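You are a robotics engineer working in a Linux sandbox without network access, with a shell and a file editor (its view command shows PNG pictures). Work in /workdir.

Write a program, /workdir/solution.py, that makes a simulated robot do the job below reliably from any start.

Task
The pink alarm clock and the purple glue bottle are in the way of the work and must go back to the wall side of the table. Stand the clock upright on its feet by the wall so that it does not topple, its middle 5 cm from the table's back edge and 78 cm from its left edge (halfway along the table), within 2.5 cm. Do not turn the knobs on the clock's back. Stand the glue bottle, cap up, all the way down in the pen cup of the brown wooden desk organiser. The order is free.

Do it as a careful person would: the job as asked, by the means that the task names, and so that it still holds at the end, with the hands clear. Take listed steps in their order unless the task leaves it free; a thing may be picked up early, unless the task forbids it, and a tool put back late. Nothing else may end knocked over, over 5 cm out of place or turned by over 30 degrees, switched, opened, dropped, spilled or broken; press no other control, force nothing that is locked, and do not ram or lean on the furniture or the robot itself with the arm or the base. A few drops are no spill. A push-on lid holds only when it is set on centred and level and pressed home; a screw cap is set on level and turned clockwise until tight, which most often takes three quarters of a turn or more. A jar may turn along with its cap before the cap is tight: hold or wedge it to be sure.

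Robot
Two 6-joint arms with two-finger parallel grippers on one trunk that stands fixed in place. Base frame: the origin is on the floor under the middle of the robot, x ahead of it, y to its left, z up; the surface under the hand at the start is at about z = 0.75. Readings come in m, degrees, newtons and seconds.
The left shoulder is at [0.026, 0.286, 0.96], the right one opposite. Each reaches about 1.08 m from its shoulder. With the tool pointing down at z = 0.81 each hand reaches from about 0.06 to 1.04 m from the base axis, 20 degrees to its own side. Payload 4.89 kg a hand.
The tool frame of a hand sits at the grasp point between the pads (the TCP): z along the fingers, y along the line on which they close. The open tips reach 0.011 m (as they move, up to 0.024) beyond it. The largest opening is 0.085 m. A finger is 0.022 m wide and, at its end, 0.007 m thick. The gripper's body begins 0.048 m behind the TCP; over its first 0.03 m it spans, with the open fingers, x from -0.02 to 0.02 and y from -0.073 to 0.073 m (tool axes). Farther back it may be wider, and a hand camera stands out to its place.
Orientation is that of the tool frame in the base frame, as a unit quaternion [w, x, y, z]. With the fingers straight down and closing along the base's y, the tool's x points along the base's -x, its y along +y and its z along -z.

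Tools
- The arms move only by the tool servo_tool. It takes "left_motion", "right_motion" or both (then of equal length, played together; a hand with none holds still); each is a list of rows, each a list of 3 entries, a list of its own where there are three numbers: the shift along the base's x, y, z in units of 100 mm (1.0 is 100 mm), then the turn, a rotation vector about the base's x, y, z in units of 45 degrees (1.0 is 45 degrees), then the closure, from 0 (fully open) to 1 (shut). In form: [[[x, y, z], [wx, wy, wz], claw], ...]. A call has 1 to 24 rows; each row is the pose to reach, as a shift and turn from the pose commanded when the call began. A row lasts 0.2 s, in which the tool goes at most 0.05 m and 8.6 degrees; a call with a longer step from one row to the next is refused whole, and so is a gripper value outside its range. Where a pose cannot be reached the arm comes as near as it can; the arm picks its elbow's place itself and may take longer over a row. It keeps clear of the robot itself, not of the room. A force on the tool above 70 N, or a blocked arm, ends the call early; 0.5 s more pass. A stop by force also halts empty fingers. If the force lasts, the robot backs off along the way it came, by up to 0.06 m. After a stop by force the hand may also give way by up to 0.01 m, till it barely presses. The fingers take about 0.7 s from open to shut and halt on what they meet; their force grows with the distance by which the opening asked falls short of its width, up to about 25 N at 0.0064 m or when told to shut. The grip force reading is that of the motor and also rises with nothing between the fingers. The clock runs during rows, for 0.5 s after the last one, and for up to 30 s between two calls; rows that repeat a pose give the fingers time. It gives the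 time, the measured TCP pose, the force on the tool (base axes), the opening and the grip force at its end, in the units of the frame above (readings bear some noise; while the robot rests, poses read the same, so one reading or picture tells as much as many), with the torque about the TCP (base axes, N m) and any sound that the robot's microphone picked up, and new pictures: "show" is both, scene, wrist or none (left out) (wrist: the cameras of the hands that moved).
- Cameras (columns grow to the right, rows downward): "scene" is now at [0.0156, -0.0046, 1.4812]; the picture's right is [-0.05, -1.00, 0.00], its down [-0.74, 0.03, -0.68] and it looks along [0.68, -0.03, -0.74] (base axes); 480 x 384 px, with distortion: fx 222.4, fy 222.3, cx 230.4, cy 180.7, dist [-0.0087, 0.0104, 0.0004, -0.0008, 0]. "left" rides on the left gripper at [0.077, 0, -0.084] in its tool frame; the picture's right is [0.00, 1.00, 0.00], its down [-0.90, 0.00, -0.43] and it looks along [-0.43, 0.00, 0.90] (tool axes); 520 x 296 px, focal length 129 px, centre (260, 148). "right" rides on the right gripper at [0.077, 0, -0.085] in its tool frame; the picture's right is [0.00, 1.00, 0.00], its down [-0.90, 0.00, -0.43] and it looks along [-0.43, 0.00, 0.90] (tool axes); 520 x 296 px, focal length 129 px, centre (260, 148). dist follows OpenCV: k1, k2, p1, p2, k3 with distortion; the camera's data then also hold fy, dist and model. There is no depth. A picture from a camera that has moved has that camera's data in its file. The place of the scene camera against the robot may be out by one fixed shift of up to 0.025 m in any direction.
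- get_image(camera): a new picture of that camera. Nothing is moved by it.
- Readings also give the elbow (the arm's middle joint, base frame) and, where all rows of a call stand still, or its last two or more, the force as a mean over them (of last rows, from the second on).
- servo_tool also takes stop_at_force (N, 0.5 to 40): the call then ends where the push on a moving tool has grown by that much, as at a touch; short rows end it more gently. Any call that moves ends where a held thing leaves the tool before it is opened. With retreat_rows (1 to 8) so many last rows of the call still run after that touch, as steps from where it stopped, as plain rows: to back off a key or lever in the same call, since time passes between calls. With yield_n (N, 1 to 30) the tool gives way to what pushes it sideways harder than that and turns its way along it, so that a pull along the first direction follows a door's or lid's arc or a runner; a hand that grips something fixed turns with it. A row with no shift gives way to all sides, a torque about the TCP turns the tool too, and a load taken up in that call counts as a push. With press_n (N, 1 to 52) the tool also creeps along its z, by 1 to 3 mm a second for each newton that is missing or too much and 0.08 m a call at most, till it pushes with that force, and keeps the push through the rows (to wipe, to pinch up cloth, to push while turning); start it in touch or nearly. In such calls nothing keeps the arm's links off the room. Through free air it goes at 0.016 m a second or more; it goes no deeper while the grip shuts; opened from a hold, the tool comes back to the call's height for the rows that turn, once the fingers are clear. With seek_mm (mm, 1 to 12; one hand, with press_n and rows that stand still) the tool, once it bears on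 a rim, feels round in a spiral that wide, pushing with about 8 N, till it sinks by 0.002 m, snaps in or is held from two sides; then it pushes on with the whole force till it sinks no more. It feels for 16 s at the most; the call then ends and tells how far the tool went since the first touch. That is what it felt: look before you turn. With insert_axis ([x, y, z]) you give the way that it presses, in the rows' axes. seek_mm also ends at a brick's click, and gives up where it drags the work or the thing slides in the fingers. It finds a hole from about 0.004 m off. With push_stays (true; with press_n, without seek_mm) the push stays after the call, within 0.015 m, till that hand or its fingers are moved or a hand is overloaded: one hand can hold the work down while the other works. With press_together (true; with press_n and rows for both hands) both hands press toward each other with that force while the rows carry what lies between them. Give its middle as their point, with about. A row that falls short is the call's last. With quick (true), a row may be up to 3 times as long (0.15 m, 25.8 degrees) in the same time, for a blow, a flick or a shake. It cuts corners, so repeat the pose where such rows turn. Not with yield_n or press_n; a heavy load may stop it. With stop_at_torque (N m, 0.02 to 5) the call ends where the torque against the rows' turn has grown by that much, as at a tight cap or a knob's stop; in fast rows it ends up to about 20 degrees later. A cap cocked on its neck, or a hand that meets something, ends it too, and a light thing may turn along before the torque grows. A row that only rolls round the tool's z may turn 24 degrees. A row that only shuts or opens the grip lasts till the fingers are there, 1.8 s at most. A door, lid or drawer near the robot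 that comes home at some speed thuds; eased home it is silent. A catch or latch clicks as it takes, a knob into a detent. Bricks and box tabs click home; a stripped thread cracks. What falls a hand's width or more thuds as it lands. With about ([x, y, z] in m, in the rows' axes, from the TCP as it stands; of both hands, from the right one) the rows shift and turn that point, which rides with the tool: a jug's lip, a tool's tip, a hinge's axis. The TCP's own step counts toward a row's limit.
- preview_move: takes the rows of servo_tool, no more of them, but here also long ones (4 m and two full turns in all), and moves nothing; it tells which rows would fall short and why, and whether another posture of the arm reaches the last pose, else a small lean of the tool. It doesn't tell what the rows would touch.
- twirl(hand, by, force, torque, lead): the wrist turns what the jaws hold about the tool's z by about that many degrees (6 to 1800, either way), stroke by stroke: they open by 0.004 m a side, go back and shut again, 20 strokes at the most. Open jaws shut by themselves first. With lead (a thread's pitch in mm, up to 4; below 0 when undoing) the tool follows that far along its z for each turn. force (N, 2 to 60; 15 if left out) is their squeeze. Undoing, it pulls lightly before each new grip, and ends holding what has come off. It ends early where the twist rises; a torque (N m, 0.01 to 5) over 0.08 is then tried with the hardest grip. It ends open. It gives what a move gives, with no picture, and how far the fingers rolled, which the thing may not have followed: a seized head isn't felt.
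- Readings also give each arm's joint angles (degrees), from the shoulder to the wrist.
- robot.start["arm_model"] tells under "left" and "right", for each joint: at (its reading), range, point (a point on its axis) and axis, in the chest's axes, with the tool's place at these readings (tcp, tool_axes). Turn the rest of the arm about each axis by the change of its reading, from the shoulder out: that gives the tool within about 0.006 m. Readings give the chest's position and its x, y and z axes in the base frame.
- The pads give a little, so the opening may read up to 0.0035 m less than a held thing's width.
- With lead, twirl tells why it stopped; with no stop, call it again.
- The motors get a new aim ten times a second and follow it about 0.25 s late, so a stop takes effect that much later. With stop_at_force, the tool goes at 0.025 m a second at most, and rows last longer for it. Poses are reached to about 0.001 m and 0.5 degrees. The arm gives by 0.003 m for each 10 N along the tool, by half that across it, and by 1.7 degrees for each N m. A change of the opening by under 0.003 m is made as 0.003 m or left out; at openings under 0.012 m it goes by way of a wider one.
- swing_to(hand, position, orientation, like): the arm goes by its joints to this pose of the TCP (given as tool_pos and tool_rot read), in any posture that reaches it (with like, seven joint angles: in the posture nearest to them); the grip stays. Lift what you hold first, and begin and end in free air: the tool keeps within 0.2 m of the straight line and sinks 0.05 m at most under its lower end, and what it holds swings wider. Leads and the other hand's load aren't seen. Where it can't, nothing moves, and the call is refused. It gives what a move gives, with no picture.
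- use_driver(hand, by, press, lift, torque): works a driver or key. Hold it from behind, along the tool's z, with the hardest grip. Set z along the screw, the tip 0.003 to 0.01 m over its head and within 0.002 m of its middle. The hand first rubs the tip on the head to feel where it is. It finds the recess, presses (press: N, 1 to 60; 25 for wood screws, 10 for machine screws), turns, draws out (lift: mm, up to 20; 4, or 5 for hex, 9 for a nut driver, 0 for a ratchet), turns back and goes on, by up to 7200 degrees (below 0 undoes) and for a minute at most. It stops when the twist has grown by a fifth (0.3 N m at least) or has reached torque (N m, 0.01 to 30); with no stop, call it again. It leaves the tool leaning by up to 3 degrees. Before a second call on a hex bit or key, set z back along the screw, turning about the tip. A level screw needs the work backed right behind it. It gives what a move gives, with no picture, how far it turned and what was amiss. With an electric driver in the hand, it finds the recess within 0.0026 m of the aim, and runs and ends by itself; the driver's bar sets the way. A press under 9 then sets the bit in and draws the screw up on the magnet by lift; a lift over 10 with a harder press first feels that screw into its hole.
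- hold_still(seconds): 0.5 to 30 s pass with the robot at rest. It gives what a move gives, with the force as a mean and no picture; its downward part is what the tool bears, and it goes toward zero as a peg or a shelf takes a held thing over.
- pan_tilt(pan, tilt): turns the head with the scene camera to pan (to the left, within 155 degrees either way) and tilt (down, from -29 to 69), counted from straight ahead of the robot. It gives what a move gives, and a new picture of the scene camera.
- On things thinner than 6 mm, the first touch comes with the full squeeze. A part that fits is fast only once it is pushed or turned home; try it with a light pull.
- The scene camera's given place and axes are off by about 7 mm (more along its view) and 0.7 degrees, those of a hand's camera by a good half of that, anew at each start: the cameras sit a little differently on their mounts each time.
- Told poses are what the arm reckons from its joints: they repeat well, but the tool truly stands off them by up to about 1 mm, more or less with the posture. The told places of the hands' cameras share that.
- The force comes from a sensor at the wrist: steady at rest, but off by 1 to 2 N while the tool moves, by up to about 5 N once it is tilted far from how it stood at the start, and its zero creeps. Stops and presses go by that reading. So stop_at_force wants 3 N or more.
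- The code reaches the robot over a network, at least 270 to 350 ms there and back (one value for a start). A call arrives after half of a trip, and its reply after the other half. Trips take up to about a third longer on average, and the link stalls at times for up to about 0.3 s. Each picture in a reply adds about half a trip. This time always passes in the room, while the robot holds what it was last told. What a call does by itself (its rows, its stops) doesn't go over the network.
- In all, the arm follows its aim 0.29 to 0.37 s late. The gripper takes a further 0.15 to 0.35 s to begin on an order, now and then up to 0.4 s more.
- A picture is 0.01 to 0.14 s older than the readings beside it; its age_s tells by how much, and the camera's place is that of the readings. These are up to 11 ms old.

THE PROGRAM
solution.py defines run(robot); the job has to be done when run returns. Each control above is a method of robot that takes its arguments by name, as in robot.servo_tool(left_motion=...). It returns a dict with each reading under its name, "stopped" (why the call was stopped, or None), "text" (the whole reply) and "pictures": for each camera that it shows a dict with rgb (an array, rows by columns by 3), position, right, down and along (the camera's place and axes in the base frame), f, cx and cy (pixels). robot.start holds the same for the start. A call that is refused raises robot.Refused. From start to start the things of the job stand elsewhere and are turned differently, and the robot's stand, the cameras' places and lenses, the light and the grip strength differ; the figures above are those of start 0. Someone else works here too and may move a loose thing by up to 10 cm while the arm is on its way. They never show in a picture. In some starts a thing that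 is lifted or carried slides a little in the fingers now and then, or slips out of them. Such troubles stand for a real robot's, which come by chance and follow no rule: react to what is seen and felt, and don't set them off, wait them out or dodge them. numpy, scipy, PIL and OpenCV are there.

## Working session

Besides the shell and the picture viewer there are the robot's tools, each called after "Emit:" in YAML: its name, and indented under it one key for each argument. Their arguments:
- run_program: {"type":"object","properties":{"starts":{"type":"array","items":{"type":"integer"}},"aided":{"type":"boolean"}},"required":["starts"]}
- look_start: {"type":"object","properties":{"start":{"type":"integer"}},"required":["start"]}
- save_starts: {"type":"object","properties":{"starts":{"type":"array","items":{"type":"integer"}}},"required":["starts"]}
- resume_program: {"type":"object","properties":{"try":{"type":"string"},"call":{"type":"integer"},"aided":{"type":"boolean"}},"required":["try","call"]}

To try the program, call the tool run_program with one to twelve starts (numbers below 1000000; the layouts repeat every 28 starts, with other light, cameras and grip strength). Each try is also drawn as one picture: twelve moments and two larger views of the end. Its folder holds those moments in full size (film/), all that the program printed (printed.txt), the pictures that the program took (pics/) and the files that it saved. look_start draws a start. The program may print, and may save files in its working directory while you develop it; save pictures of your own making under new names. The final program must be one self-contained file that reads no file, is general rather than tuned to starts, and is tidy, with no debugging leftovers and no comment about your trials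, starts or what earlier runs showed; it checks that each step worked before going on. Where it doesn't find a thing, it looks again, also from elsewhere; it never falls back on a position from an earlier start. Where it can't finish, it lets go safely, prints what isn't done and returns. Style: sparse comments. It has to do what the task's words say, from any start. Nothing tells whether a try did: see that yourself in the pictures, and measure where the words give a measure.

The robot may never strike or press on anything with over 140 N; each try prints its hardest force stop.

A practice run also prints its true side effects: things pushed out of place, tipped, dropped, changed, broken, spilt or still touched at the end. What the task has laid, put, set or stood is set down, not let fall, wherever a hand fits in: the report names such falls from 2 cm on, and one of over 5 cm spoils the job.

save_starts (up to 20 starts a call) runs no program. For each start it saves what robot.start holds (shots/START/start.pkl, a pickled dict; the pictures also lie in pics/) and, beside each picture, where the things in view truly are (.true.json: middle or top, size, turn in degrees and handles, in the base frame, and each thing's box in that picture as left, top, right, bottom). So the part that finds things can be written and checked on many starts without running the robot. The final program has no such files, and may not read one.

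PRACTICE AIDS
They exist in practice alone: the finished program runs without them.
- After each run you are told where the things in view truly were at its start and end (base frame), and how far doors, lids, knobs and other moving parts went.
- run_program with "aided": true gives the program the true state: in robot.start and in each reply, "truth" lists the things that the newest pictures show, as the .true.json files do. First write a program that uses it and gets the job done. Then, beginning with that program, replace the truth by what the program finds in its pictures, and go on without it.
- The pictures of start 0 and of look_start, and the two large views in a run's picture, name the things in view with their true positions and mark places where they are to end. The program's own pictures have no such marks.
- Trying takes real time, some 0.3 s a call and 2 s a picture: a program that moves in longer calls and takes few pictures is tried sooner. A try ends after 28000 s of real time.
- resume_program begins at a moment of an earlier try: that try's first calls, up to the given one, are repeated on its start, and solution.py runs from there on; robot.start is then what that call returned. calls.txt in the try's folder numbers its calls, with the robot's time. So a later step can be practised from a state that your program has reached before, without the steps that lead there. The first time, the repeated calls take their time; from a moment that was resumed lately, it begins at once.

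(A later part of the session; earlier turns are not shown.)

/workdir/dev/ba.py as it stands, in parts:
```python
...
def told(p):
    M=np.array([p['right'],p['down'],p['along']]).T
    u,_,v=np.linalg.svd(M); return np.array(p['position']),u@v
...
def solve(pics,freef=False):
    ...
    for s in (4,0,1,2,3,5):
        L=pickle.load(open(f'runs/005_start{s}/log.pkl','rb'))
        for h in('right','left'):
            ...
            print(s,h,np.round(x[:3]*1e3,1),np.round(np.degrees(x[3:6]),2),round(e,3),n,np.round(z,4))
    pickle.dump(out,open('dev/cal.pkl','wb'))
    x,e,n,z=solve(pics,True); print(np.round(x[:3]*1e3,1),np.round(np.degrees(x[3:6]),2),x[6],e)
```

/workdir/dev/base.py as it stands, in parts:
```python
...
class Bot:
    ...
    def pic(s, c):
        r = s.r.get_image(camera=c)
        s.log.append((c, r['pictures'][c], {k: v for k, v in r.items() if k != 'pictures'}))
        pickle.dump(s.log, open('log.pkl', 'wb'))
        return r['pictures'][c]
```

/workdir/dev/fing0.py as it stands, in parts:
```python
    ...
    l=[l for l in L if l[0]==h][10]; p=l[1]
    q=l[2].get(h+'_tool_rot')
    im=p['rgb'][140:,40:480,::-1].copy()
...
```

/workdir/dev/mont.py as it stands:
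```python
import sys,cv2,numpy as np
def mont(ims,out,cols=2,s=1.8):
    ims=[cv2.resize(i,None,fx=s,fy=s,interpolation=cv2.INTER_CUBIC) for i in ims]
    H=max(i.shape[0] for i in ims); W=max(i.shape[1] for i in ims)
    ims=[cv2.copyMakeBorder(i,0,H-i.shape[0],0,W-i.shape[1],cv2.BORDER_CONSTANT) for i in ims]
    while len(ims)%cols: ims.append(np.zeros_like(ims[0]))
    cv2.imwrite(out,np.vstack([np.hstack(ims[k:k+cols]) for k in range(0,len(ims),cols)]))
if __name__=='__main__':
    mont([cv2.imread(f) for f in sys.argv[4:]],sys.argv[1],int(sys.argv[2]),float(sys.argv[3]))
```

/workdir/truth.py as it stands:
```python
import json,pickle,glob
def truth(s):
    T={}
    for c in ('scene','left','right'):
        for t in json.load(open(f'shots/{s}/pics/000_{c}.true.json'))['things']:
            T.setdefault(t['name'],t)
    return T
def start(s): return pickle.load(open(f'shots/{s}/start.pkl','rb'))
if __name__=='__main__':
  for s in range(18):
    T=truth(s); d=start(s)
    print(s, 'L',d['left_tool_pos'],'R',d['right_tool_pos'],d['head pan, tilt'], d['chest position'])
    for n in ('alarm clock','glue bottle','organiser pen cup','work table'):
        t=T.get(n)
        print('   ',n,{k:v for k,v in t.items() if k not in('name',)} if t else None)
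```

View /tmp/a.png

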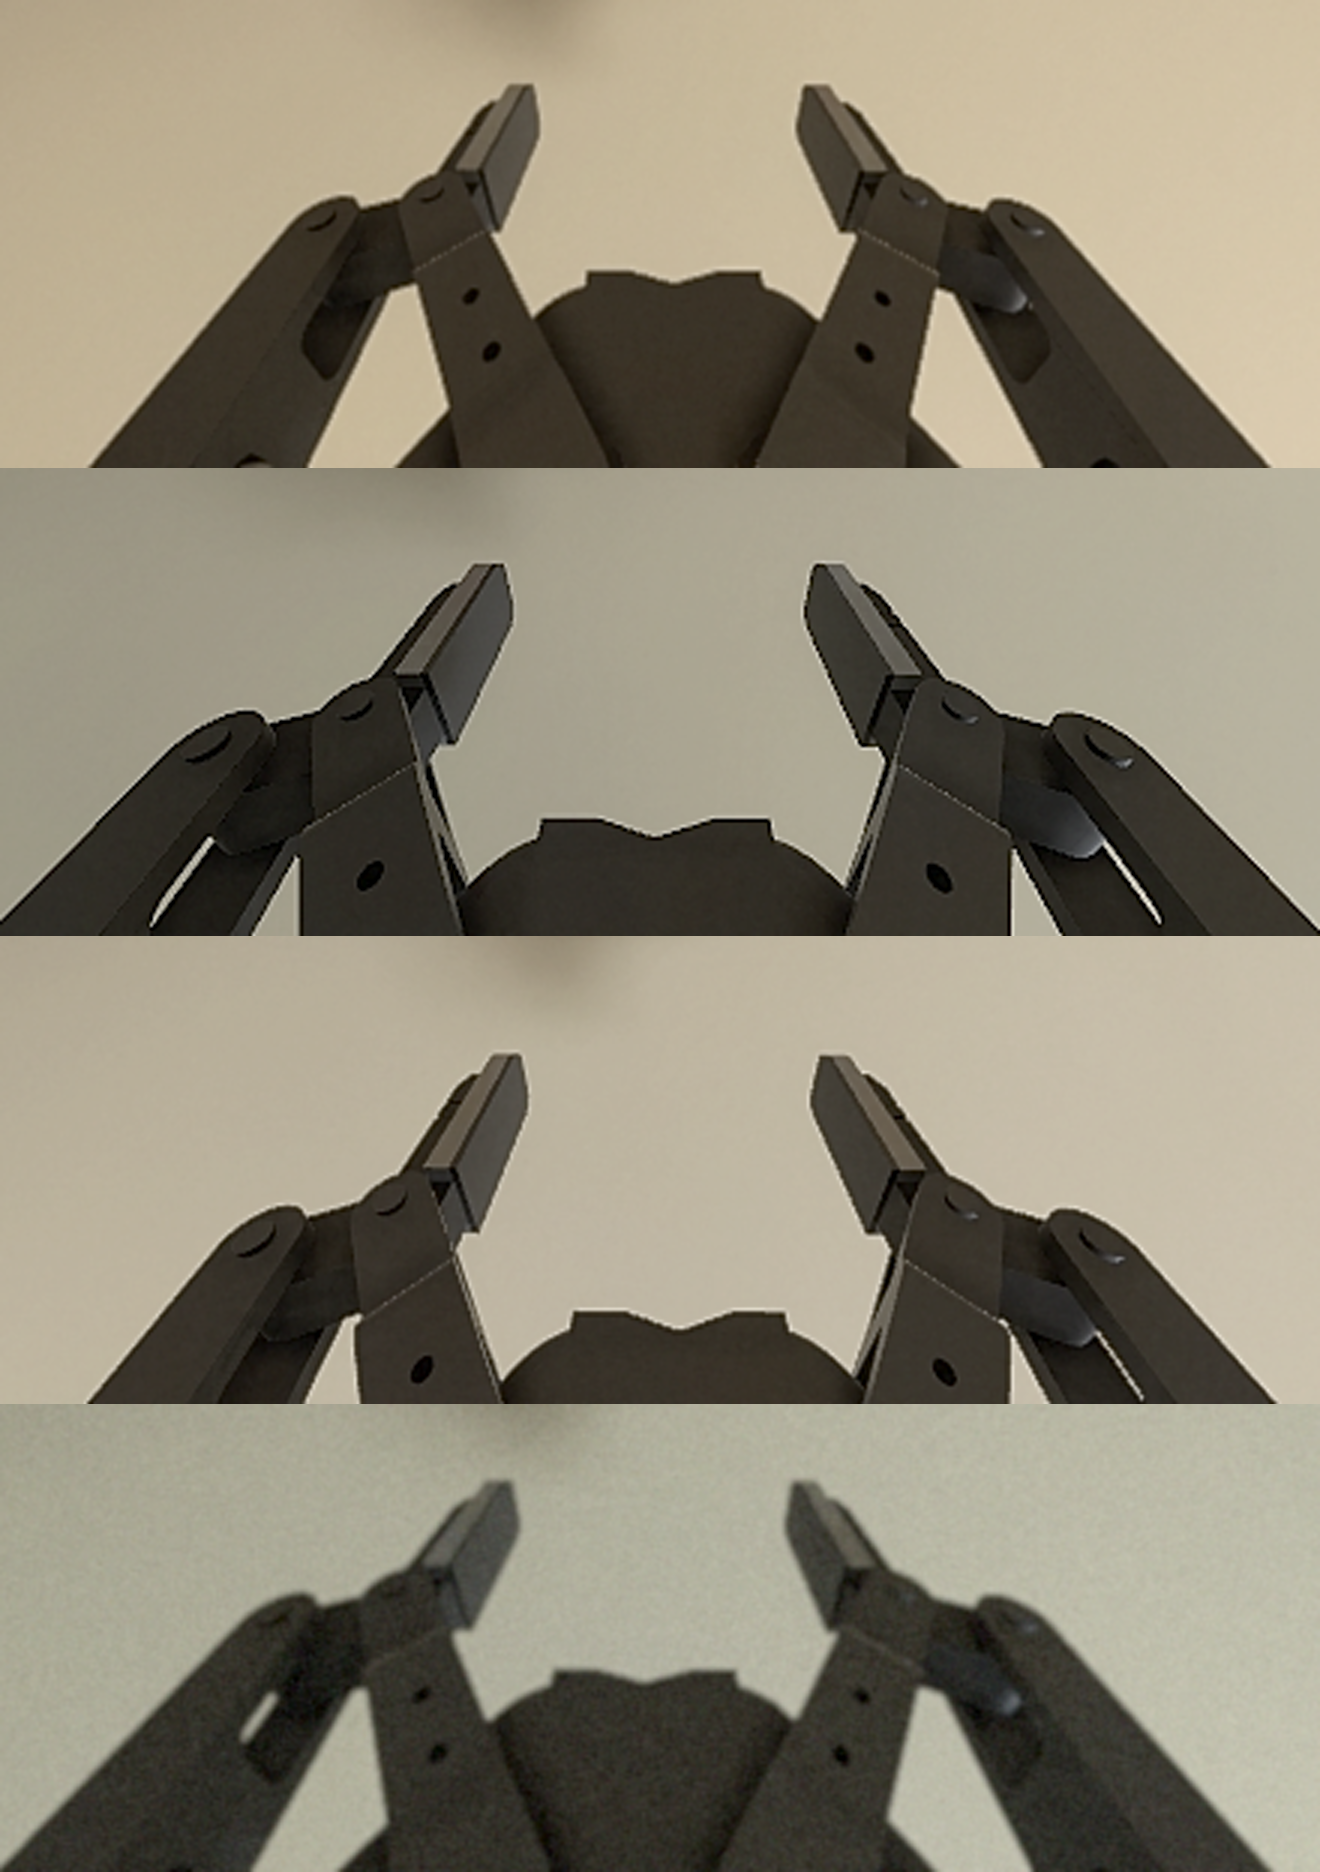

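```bash
cd /workdir; cat > dev/fing1.py <<'E'
import sys; sys.path.insert(0,'dev')
from ba import *; from mont import mont
import re
from scipy.ndimage import map_coordinates
C=pickle.load(open('dev/cal.pkl','rb'))
D={}
for s in (4,0,1,2,3,5):
    L=pickle.load(open(f'runs/005_start{s}/log.pkl','rb'))
    calls=open(f'runs/005_start{s}/calls.txt').read()
    for h in ('right','left'):
        D[s,h]=[l[1] for l in L if l[0]==h]
# told camera in tool frame: mean over the saved starts
sys.path.insert(0,'.')
from truth import start
TC={}
for h in ('left','right'):
    ps=[];Rs=[]
    for s in range(18):
        d=start(s);q=d[h+'_tool_rot'];M=Rot.from_quat([*q[1:],q[0]]).as_matrix();c,R=told(d['pictures'][h])
        ps.append(M.T@(c-d[h+'_tool_pos']));Rs.append(M.T@R)
    TC[h]=(np.mean(ps,0),Rot.from_matrix(Rs).mean().as_matrix())
    print(h,np.round(TC[h][0],5),np.round(np.std(ps,0),5),np.round(TC[h][1],4).tolist())
def tcam(h,x):
    c,R=TC[h]; return c+R@x[:3],R@Rot.from_rotvec(x[3:6]).as_matrix()
def pj(c,R,P):
    q=(P-c)@R; return q[...,:2]/q[...,2:]*128.6+[259.5,147.5]
pairs=[(((510,85),(532,85)),((475,564),(503,564))),(((532,85),(540,128)),((503,564),(514,610))),(((540,128),(499,231)),((514,610),(455,744))),
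(((297,217),(185,350)),((172,745),(10,910))),(((588,271),(634,271)),((542,819),(603,819))),(((634,271),(675,284)),((603,819),(657,837))),(((360,209),(400,201)),((270,723),(318,712))),(((437,173),(480,112)),((372,677),(440,592)))]
def tri(a,b):
    A_=np.zeros((3,3));b_=np.zeros(3)
    for k,uv in (((4,'left'),(a[0]/3+40-.33,a[1]/3+140-.33)),((2,'right'),(b[0]/3+40-.33,(b[1]-468)/3+140-.33))):
        c,R=tcam(k[1],C[k]);d=R@np.r_[(np.array(uv)-[259.5,147.5])/128.6,1];d/=np.linalg.norm(d);Q=np.eye(3)-np.outer(d,d);A_+=Q;b_+=Q@c
    return np.linalg.solve(A_,b_)
S=np.array([[tri(a[0],b[0]),tri(a[1],b[1])] for a,b in pairs])
print(np.round(S*1e3,1).reshape(-1,6))
T=np.linspace(.2,.8,6)
def samples(S):
    SS=np.concatenate([S,S[:,::-1]*[1,-1,1]])
    return (SS[:,None,0]*(1-T)[None,:,None]+SS[:,None,1]*T[None,:,None]).reshape(-1,3),np.repeat(SS[:,1]-SS[:,0],len(T),0)
sign=np.array([1,1,1,-1,1,1,1,1.])
def measure(g,c,R,S,w):
    P,dP=samples(S);uv=pj(c,R,P);t=pj(c,R,P+dP*1e-3)-uv;t/=np.linalg.norm(t,axis=1)[:,None]
    n=np.c_[t[:,1],-t[:,0]]*np.repeat(np.r_[sign,sign],len(T))[:,None]
    o=np.arange(-w,w+.01,.25);q=uv[:,None]+n[:,None]*o[None,:,None]
    pr=map_coordinates(g,[q[...,1],q[...,0]],order=3,mode='nearest');gr=np.gradient(pr,axis=1)
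    k=np.clip(gr.argmax(1),1,len(o)-2);i=np.arange(len(k));a,b,cc=gr[i,k-1],gr[i,k],gr[i,k+1]
    off=o[k]+.25*np.clip((a-cc)/(2*(a-2*b+cc)-1e-9),-1,1)
    ok=(uv[:,1]<292)&(b>1)
    return uv+n*off[:,None],n,ok
keys=list(D);G={k:cv2.GaussianBlur(D[k][10]['rgb'].astype(np.float32).mean(2),(0,0),0.8) for k in keys}
X=np.array([np.r_[C[k],0] for k in keys]);S0=S.copy()
for w in (4,3,2,2):
    M=[measure(G[k],*tcam(k[1],X[i]),S,w) for i,k in enumerate(keys)]
    def res(v):
        S=v[:S0.size].reshape(S0.shape);X=v[S0.size:].reshape(-1,7);P,_=samples(S);r=[]
        for i,k in enumerate(keys):
            q,n,ok=M[i];r.append((((pj(*tcam(k[1],X[i]),P)-q)*n).sum(1)+X[i,6])*ok/.2)
        r=np.concatenate(r); r=np.sign(r)*np.sqrt(2*(np.sqrt(1+r*r)-1))
        pri=[np.r_[(X[i,:3]-C[k][:3])/.0006,(X[i,3:6]-C[k][3:])/.0015,X[i,6]/.1] for i,k in enumerate(keys)]
        known=np.r_[(S[2,:,1]+.0426)/.0001,(S[1,:,1]+.0426)/.0001,(S[2,:,0]+.011)/.0003,(S[0,:,0]-.011)/.0003]
        return np.r_[r,np.ravel(pri),(S-S0).ravel()/.004,known]
    v=least_squares(res,np.r_[S.ravel(),X.ravel()],x_scale=.001).x
    S=v[:S0.size].reshape(S0.shape);X=v[S0.size:].reshape(-1,7)
    r=res(v)[:len(keys)*96].reshape(len(keys),2,8,6)*.2;print(np.round(np.sqrt((r**2).mean((0,1,3))),2))
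print(np.round(S*1e3,2).reshape(-1,6).tolist())
for i,k in enumerate(keys): print(k,np.round((X[i,:3]-C[k][:3])*1e3,1),np.round(np.degrees(X[i,3:6]-C[k][3:]),2),round(X[i,6],2))
pickle.dump((S,TC,dict(zip(keys,X))),open('dev/fing.pkl','wb'))
E
python3 dev/fing1.py
```

```text
left [ 7.692e-02 -1.000e-05 -8.450e-02] [0.0004  0.00044 0.00018] [[-0.0005, -0.9026, -0.4306], [1.0, -0.0005, -0.0], [-0.0002, -0.4306, 0.9026]]
right [ 0.07691  0.00011 -0.08594] [0.0002  0.00028 0.00029] [[-0.0003, -0.9024, -0.4309], [1.0, -0.0004, 0.0001], [-0.0003, -0.4309, 0.9024]]
[[ 16.3 -44.3  -0.9  12.2 -40.3   4.9]
 [ 12.2 -40.3   4.9  -4.6 -40.5   5.8]
 [ -4.6 -40.5   5.8  -1.  -38.  -33. ]
 [ 21.5 -62.8 -46.8   7.9 -75.9 -58.6]
 [ 18.7 -13.1 -53.6  19.   -5.9 -53.7]
 [ 19.   -5.9 -53.7  18.1   0.3 -55.1]
 [ 14.2 -60.  -39.2  16.3 -52.  -38.9]
 [ 16.1 -48.2 -32.3   9.5 -53.   -3.6]]
[0.11 0.08 0.08 0.06 0.13 0.12 0.13 0.1 ]
[0.09 0.2  0.08 0.06 0.1  0.25 0.32 0.07]
[0.1  0.12 0.08 0.05 0.17 0.25 0.31 0.34]
[0.12 0.11 0.08 0.05 0.12 0.04 0.07 0.37]
[[11.15, -42.46, 6.71, 11.01, -40.15, 5.88], [12.84, -42.58, 9.62, -4.07, -42.58, 10.32], [-10.68, -42.65, 5.45, -10.68, -42.65, -33.34], [13.11, -71.96, -45.34, 11.69, -71.79, -58.67], [11.39, -12.87, -49.56, 11.52, -5.91, -49.78], [13.36, -1.64, -52.67, 17.63, 0.57, -52.2], [12.45, -55.46, -34.21, 16.87, -52.13, -37.01], [9.04, -54.58, -33.12, 6.35, -55.9, -3.95]]
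(4, 'right') [-0.1 -0.1  0.2] [-0.   -0.02 -0.05] -0.16
(4, 'left') [-0.2  0.4 -0.6] [-0.05  0.    0.03] -0.01
(0, 'right') [-0.5 -0.6  1.3] [ 0.06 -0.04  0.08] 0.05
(0, 'left') [ 0.   0.8 -0.8] [-0.   -0.02 -0.03] 0.08
(1, 'right') [-0.8  0.2  0.1] [-0.01  0.02 -0.01] 0.14
(1, 'left') [-0.4  0.4  0.4] [ 0.03 -0.03 -0.08] -0.05
(2, 'right') [-0.2 -0.2  0.8] [ 0.03 -0.   -0.09] 0.2
(2, 'left') [ 0.3  1.2 -0.9] [ 0.03 -0.01 -0.02] -0.01
(3, 'right') [-0.5 -0.5  0.8] [-0.06 -0.01  0.01] 0.01
(3, 'left') [-0.3  0.1  0.3] [-0.05 -0.01 -0.05] -0.25
(5, 'right') [-0.5 -0.3 -0.6] [-0.07 -0.03  0.02] -0.18
(5, 'left') [-0.2  0.6 -0.9] [ 0.01 -0.03  0.03] 0.09
```

```bash
cd /workdir; python3 - <<'E'
s=open('dev/fing1.py').read()
s=s.replace("S=np.array([[tri(","""for k,pts in (((4,'left'),[(532,85),(540,128),(803,86),(796,128)]),((2,'right'),[(503,96),(514,142),(814,96),(803,142)])):
    K=np.array([[.011,-.0426,.011],[-.011,-.0426,.011],[.011,.0426,.011],[-.011,.0426,.011]]);uv=np.array(pts)/3+[39.67,139.67]
    C[k]=C[k].copy();C[k][:3]=least_squares(lambda t:(pj(*tcam(k[1],np.r_[t,C[k][3:]]),K)-uv).ravel(),C[k][:3]).x;print(C[k])
S=np.array([[tri(""")
s=s.replace("T=np.linspace(.2,.8,6)","S[:3]=np.array([[[11,-49,11],[11,-42.6,11]],[[11,-42.6,11],[-11,-42.6,11]],[[-11,-42.6,11],[-11,-42.6,-26.5]]])/1e3\nC=pickle.load(open('dev/cal.pkl','rb'))\nT=np.linspace(.2,.8,6)")
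s=s.replace("known=np.r_[(S[2,:,1]+.0426)/.0001,(S[1,:,1]+.0426)/.0001,(S[2,:,0]+.011)/.0003,(S[0,:,0]-.011)/.0003]","dd=S0[:,1]-S0[:,0];dd/=np.linalg.norm(dd,axis=1)[:,None];known=np.r_[(S[:3]-S0[:3]).ravel()/.0001,((S-S0)*dd[:,None]).sum(-1).ravel()/.0001]")
s=s.replace("(X[i,:3]-C[k][:3])/.0006","(X[i,:3]-C[k][:3])/.001")
open('dev/fing1.py','w').write(s)
E
python3 dev/fing1.py
```

```text
left [ 7.692e-02 -1.000e-05 -8.450e-02] [0.0004  0.00044 0.00018] [[-0.0005, -0.9026, -0.4306], [1.0, -0.0005, -0.0], [-0.0002, -0.4306, 0.9026]]
right [ 0.07691  0.00011 -0.08594] [0.0002  0.00028 0.00029] [[-0.0003, -0.9024, -0.4309], [1.0, -0.0004, 0.0001], [-0.0003, -0.4309, 0.9024]]
[-0.00234082  0.00020408 -0.00677688 -0.00374224 -0.00298646 -0.00359546]
[ 0.00080339 -0.00082886  0.00983717 -0.00487137 -0.00476134  0.00140422]
[[ 13.6 -47.    4.2   9.  -43.   10.6]
 [  9.  -43.   10.6  -9.3 -43.4  12.2]
 [ -9.3 -43.4  12.2  -6.2 -41.1 -28.7]
 [ 18.9 -66.8 -44.2   4.8 -80.4 -56.8]
 [ 14.5 -14.4 -50.6  14.3  -6.6 -50.6]
 [ 14.3  -6.6 -50.6  13.    0.2 -51.9]
 [ 11.2 -63.9 -36.2  13.3 -55.3 -35.8]
 [ 13.  -51.5 -28.6   6.6 -56.    1.1]]
[0.11 0.1  0.08 0.06 0.08 0.1  0.11 0.09]
[0.1  0.11 0.08 0.05 0.08 0.09 0.3  0.07]
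[0.1  0.13 0.08 0.08 0.08 0.1  0.26 0.21]
[0.12 0.11 0.08 0.08 0.07 0.09 0.26 0.16]
[[10.7, -49.0, 10.76, 10.64, -42.6, 10.72], [11.0, -42.17, 11.2, -11.0, -42.38, 11.11], [-10.71, -43.18, 11.0, -10.72, -43.15, -26.5], [14.19, -73.63, -31.65, 9.75, -73.62, -69.62], [10.82, -14.47, -47.01, 10.8, -6.75, -47.0], [10.83, -6.69, -47.33, 10.9, 0.32, -49.25], [4.91, -62.74, -26.74, 12.81, -55.41, -31.19], [8.67, -55.79, -30.16, 6.42, -56.96, 0.95]]
(4, 'right') [-0.2 -1.9  1.2] [ 0.03 -0.   -0.05] -0.27
(4, 'left') [-0.2 -1.3  0.2] [-0.04  0.03  0.08] -0.1
(0, 'right') [-0.8 -2.4  2.3] [0.09 0.05 0.04] -0.04
(0, 'left') [-0.2 -1.1  0.2] [ 0.08  0.04 -0.05] 0.02
(1, 'right') [-1.  -1.5  1. ] [ 0.03  0.12 -0.01] 0.03
(1, 'left') [-0.5 -1.3  1.4] [ 0.09  0.04 -0.06] -0.13
(2, 'right') [-0.3 -2.   1.9] [ 0.1   0.05 -0.09] 0.13
(2, 'left') [ 0.4 -0.6  0.1] [ 0.06 -0.02  0.06] -0.1
(3, 'right') [-0.7 -2.3  1.8] [-0.02  0.05  0.01] -0.07
(3, 'left') [-0.3 -1.5  1.1] [-0.03 -0.03 -0.08] -0.36
(5, 'right') [-0.5 -2.1  0.2] [-0.01 -0.04 -0.03] -0.28
(5, 'left') [-0.2 -1.1  0.1] [ 0.04 -0.05 -0.01] 0.0
```

```bash
cd /workdir; python3 - <<'E'
s=open('dev/fing1.py').read()
s=s.replace("known=np.r_[(S[:3]-S0[:3]).ravel()/.0001,((S-S0)*dd[:,None]).sum(-1).ravel()/.0001]","E_=S[:3]-S0[:3];E_=E_-E_.mean((0,1))*[1,0,1];known=np.r_[E_.ravel()/.00015,((S-S0)*dd[:,None])[3:].sum(-1).ravel()/.0001]")
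s=s.replace("(X[i,:3]-C[k][:3])/.001","(X[i,:3]-C[k][:3])/.0006").replace("for w in (4,3,2,2)","for w in (4,3,2,2,2)")
s=s.replace("C=pickle.load(open('dev/cal.pkl','rb'))\nT=","S[3]=np.array([[14.1,-73.6,-38],[11,-73.6,-58]])/1e3;S[6]=np.array([[10,-62.5,-32.5],[12.8,-56,-32]])/1e3;S[7]=np.array([[8.7,-55.8,-28],[6.4,-57,-3]])/1e3\nC=pickle.load(open('dev/cal.pkl','rb'))\nT=")
open('dev/fing1.py','w').write(s)
E
python3 dev/fing1.py | tail -18
```

```text
[0.13 0.1  0.07 0.07 0.08 0.1  0.33 0.08]
[0.09 0.12 0.08 0.04 0.07 0.09 0.   0.07]
[0.09 0.12 0.08 0.05 0.08 0.09 0.07 0.08]
[0.09 0.12 0.08 0.05 0.08 0.09 0.22 0.08]
[0.09 0.12 0.08 0.05 0.08 0.09 0.32 0.08]
[[9.95, -49.01, 8.76, 9.86, -42.61, 8.7], [10.18, -42.03, 9.29, -11.81, -42.3, 9.17], [-11.51, -43.15, 8.98, -11.52, -43.11, -28.52], [12.32, -73.97, -37.72, 11.88, -71.9, -58.14], [10.08, -14.46, -48.71, 10.09, -6.74, -48.72], [10.14, -7.12, -48.93, 10.14, -0.12, -50.82], [8.13, -61.46, -35.59, 7.58, -53.71, -32.59], [6.99, -56.01, -28.17, 6.97, -55.78, -2.89]]
(4, 'right') [-0.1 -0.4  0.2] [-0.01 -0.01 -0.06] -0.19
(4, 'left') [-0.2  0.2 -0.7] [-0.04  0.    0.06] -0.03
(0, 'right') [-0.8 -0.8  1.3] [0.08 0.06 0.06] 0.04
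(0, 'left') [-0.2  0.5 -0.7] [ 0.07  0.02 -0.07] 0.1
(1, 'right') [-0.9  0.   0. ] [-0.02  0.06 -0.06] 0.09
(1, 'left') [-0.5  0.1  0.4] [ 0.03  0.02 -0.08] -0.08
(2, 'right') [-0.3 -0.5  0.9] [ 0.09  0.05 -0.1 ] 0.18
(2, 'left') [ 0.4  0.9 -0.9] [ 0.03 -0.07  0.  ] -0.04
(3, 'right') [-0.6 -0.8  0.8] [-0.07  0.03  0.  ] -0.01
(3, 'left') [-0.3  0.   0.2] [-0.06  0.03 -0.01] -0.32
(5, 'right') [-0.5 -0.6 -0.7] [-0.05 -0.01  0.02] -0.21
(5, 'left') [-0.2  0.4 -0.9] [ 0.01 -0.01  0.03] 0.06
```

```bash
cd /workdir; cat > dev/vis.py <<'E'
import numpy as np, cv2
from scipy.ndimage import map_coordinates
from scipy.optimize import least_squares
from scipy.spatial.transform import Rotation as Rot

FINGER_EDGES = np.array([
    [9.95, -49.0, 8.76, 9.86, -42.6, 8.7], [10.18, -42.03, 9.29, -11.81, -42.3, 9.17],
    [-11.51, -43.15, 8.98, -11.52, -43.11, -28.52], [11.88, -71.9, -58.14, 12.32, -73.97, -37.72],
    [10.08, -14.46, -48.71, 10.09, -6.74, -48.72], [10.14, -7.12, -48.93, 10.14, -0.12, -50.82],
    [6.99, -56.01, -28.17, 6.97, -55.78, -2.89]]).reshape(-1, 2, 3) / 1000
MOUNT = {'left': np.array([0.0769, 0.0, -0.0845]), 'right': np.array([0.0769, 0.0, -0.0859])}
MOUNT_AXES = np.array([[0, -0.9025, -0.4307], [1, 0, 0], [0, -0.4307, 0.9025]])

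def unit(v):
    return v / np.linalg.norm(v, axis=-1, keepdims=True)

def sample(img, uv):
    return map_coordinates(img, [uv[..., 1], uv[..., 0]], order=1, mode='nearest')

class View:
    def __init__(self, pic, fix=None):
        self.rgb = pic['rgb']
        u, _, v = np.linalg.svd(np.array([pic['right'], pic['down'], pic['along']]).T)
        self.pos, self.axes = np.array(pic['position'], float), u @ v
        if fix is not None:
            self.pos = self.pos + self.axes @ fix[:3]
            self.axes = self.axes @ Rot.from_rotvec(fix[3:6]).as_matrix()
        self.f = pic['f']
        self.centre = np.array([pic['cx'], pic['cy']]) - 0.5
    def project(self, points):
        q = (points - self.pos) @ self.axes
        return q[..., :2] / np.maximum(q[..., 2:], 1e-3) * self.f + self.centre
    def rays(self, uv):
        d = (np.asarray(uv, float) - self.centre) / self.f
        return np.concatenate([d, np.ones_like(d[..., :1])], -1) @ self.axes.T
    def on_level(self, uv, z):
        d = self.rays(uv)
        return self.pos + d * ((z - self.pos[2]) / np.minimum(d[..., 2:], -1e-3))

def calibrate(pic, hand):
    grey = np.log(cv2.GaussianBlur(pic['rgb'].astype(np.float32).mean(2), (0, 0), 0.8) + 20)
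    lin = np.exp(grey)
    edges = np.concatenate([FINGER_EDGES, FINGER_EDGES[:, ::-1] * [1, -1, 1]])
    t = np.linspace(0.2, 0.8, 6)[:, None]
    points = (edges[:, :1] * (1 - t) + edges[:, 1:] * t).reshape(-1, 3)
    ahead = points + 1e-3 * np.repeat(edges[:, 1] - edges[:, 0], len(t), 0)
    mount = dict(pic, position=MOUNT[hand], right=MOUNT_AXES[:, 0], down=MOUNT_AXES[:, 1], along=MOUNT_AXES[:, 2])
    def outline(fix):
        view = View(mount, fix)
        uv = view.project(points)
        d = unit(view.project(ahead) - uv)
        return uv, np.c_[d[:, 1], -d[:, 0]]
    normal = outline(None)[1]
    g = np.arange(-14, 14.1, 1.0) / 1000
    shifts = np.stack(np.meshgrid(g, g, g), -1).reshape(-1, 1, 3)
    uv = View(mount).project(points - shifts @ MOUNT_AXES.T)
    score = np.clip(sample(grey, uv + 2.5 * normal) - sample(grey, uv - 2.5 * normal), -0.2, 0.5).mean(1)
    fix = np.r_[shifts[score.argmax(), 0], 0, 0, 0, 0]
    for reach in (4, 3, 2):
        uv, normal = outline(fix)
        steps = np.arange(-reach, reach + 0.01, 0.25)
        prof = sample(lin, uv[:, None] + normal[:, None] * (steps[:, None] + 0.75)) - sample(lin, uv[:, None] + normal[:, None] * (steps[:, None] - 0.75))
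        w = np.clip(prof - 0.7 * prof.max(1, keepdims=True), 0, None) + 1e-9
        found = uv + normal * ((w * steps).sum(1) / w.sum(1))[:, None]
        ok = (prof.max(1) > 6) & (uv[:, 1] < 292)
        def miss(x):
            return np.r_[(((outline(x)[0] - found) * normal).sum(1) + x[6])[ok] / 0.2, x[3:6] / 0.006, x[6] / 0.2]
        fix = least_squares(miss, fix, loss='soft_l1', x_scale=[1e-3] * 6 + [0.1]).x
    return fix[:6], float((np.abs(miss(fix)[:-4]) < 2.5).sum() / len(points))
E
cat > dev/t1.py <<'E'
import sys; sys.path[:0]=['dev','.']
from vis import *; import pickle,time
from truth import start
C=pickle.load(open('dev/cal.pkl','rb'))
for s in (4,0,1,2,3,5):
    L=pickle.load(open(f'runs/005_start{s}/log.pkl','rb'))
    for h in ('right','left'):
        ps=[l[1] for l in L if l[0]==h]
        t=time.time();x,q=calibrate(ps[10],h);t=time.time()-t;x2,q2=calibrate(start(s)['pictures'][h],h)
        f=lambda x:(np.round((x-C[s,h])[:3]*1e3,1),np.round(np.degrees((x-C[s,h])[3:]),2))
        print(s,h,*f(x),round(q,2),'|',*f(x2),round(q2,2),round(t,2))
A=np.array([calibrate(start(s)['pictures'][h],h)[0] for s in range(18) for h in('left','right')]);print(np.round(A.mean(0)*1e3,1),np.round(A.std(0)*1e3,1),np.round(np.abs(A).max(0)*1e3,1))
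E
python3 dev/t1.py
```

```text
4 right [-0.1 -0.3  0.2] [-0.    0.01 -0.05] 1.0 | [ 0.  -0.5  0.3] [-0.1  -0.05 -0.07] 0.88 0.39
4 left [-0.2  0.3 -0.7] [0.   0.   0.08] 1.0 | [-0.2  0.6 -0.8] [ 0.24 -0.01 -0.  ] 0.98 0.27
0 right [-0.7 -0.8  1.3] [0.09 0.1  0.08] 1.0 | [-0.7 -0.8  1.2] [0.12 0.05 0.06] 0.9 0.26
0 left [-0.2  0.6 -0.8] [ 0.15  0.07 -0.04] 1.0 | [-0.3  0.7 -0.8] [ 0.24  0.1  -0.06] 0.92 0.26
1 right [-1.2  0.1 -0. ] [ 0.03  0.24 -0.08] 1.0 | [-1.2  0.2 -0.1] [ 0.11  0.21 -0.12] 0.89 0.29
1 left [-0.6  0.1  0.4] [ 0.06  0.07 -0.07] 1.0 | [-0.7  0.2  0.4] [ 0.06  0.1  -0.1 ] 0.99 0.27
2 right [-0.3 -0.4  0.8] [ 0.13  0.08 -0.11] 1.0 | [-0.3 -0.5  0.8] [ 0.1   0.09 -0.11] 0.92 0.26
2 left [ 0.7  0.9 -0.9] [ 0.08 -0.17  0.09] 1.0 | [ 0.6  1.1 -1. ] [ 0.24 -0.13  0.08] 0.96 0.26
3 right [-0.6 -0.8  0.8] [-0.09  0.08 -0.01] 1.0 | [-0.6 -0.7  0.7] [-0.04  0.06  0.02] 0.89 0.32
3 left [-0.4 -0.   0.2] [-0.09  0.04 -0.03] 1.0 | [-0.3 -0.1  0.2] [-0.13 -0.06 -0.1 ] 0.99 0.27
5 right [-0.4 -0.6 -0.7] [-0.1  -0.01  0.02] 1.0 | [-0.4 -0.5 -0.7] [-0.08 -0.05 -0.08] 0.88 0.26
5 left [-0.2  0.4 -0.9] [ 0.03 -0.03  0.04] 1.0 | [-0.2  0.4 -0.9] [ 0.04 -0.06  0.03] 0.95 0.27
[-0.2 -0.2  1.5  0.4 -1.5 -1.7] [2.5 2.5 4.4 3.7 4.  3.2] [ 5.1  6.1 12.1  8.9 10.2  7.4]
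```

```bash
cd /workdir; cat > dev/meas.py <<'E'
import sys; sys.path[:0]=['dev','.']
from vis import *; import pickle
from mont import mont
def plane(view,o,ax,ay,W,H,res,grid=0.01,gam=0.8):
    o,ax,ay=map(np.array,(o,ax,ay))
    a=(np.arange(W)-W/2)*res;b=(np.arange(H)-H/2)*res
    P=o+a[None,:,None]*ax+b[:,None,None]*ay
    uv=view.project(P).astype(np.float32)
    im=cv2.remap(view.rgb,uv[...,0],uv[...,1],cv2.INTER_CUBIC)[:,:,::-1]
    im=((im/255.)**gam*255).astype(np.uint8).copy()
    if grid:
        for k in range(-60,61):
            for l in range(-60,61):
                cv2.circle(im,(int(round(W/2+k*grid/res)),int(round(H/2+l*grid/res))),3 if k==l==0 else 2 if k%5==0 and l%5==0 else 1,(0,255,0) if k and l else (255,255,0),-1)
    return im
if __name__=='__main__':
    L=pickle.load(open('runs/004_start4/log.pkl','rb'))
    L5=pickle.load(open('runs/005_start4/log.pkl','rb'))
    F={h:calibrate([l[1] for l in L5 if l[0]==h][10],h)[0] for h in('left','right')}
    print(F,calibrate(L[8][1],'right'))
    V=[View(l[1],F.get(l[0])) for l in L]
    mont([plane(V[5],[.434,-.091,.82],[0,-1,0],[0,0,-1],600,800,.0002),plane(V[5],[.456,-.091,.82],[0,-1,0],[0,0,-1],600,800,.0002),plane(V[6],[.46,-.125,.82],[-1,0,0],[0,0,-1],600,800,.0002),
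      plane(V[1],[.46,-.091,.80],[0,-1,0],[-1,0,0],600,800,.0002),plane(V[1],[.46,-.091,.845],[0,-1,0],[-1,0,0],600,800,.0002),plane(V[2],[.48,-.091,.82],[0,1,0],[0,0,-1],600,800,.0002)],'/tmp/a.png',3,1)
    mont([plane(V[12],[.95,.12,.75],[0,-1,0],[-1,0,0],900,600,.0003),plane(V[13],[.95,.12,.75],[0,-1,0],[-1,0,0],900,600,.0003),plane(V[12],[.99,.12,.85],[0,-1,0],[0,0,-1],900,600,.0004),plane(V[9],[.94,-.134,.80],[0,-1,0],[0,0,-1],900,600,.0003),plane(V[10],[.966,-.134,.82],[0,-1,0],[-1,0,0],900,600,.0003),plane(V[8],[.966,-.134,.82],[0,-1,0],[-1,0,0],900,600,.0003)],'/tmp/b.png',2,1)
E
python3 dev/meas.py
```

```text
{'left': array([-0.00234736,  0.00099636, -0.00700658, -0.00369789, -0.00291078,
       -0.00213846]), 'right': array([-0.00062379, -0.00312642,  0.00293614, -0.00041166, -0.00606747,
        0.00173826])} (array([-0.00051128, -0.00312311,  0.00289081,  0.000488  , -0.00727086,
        0.00177029]), 0.9642857142857143)
```

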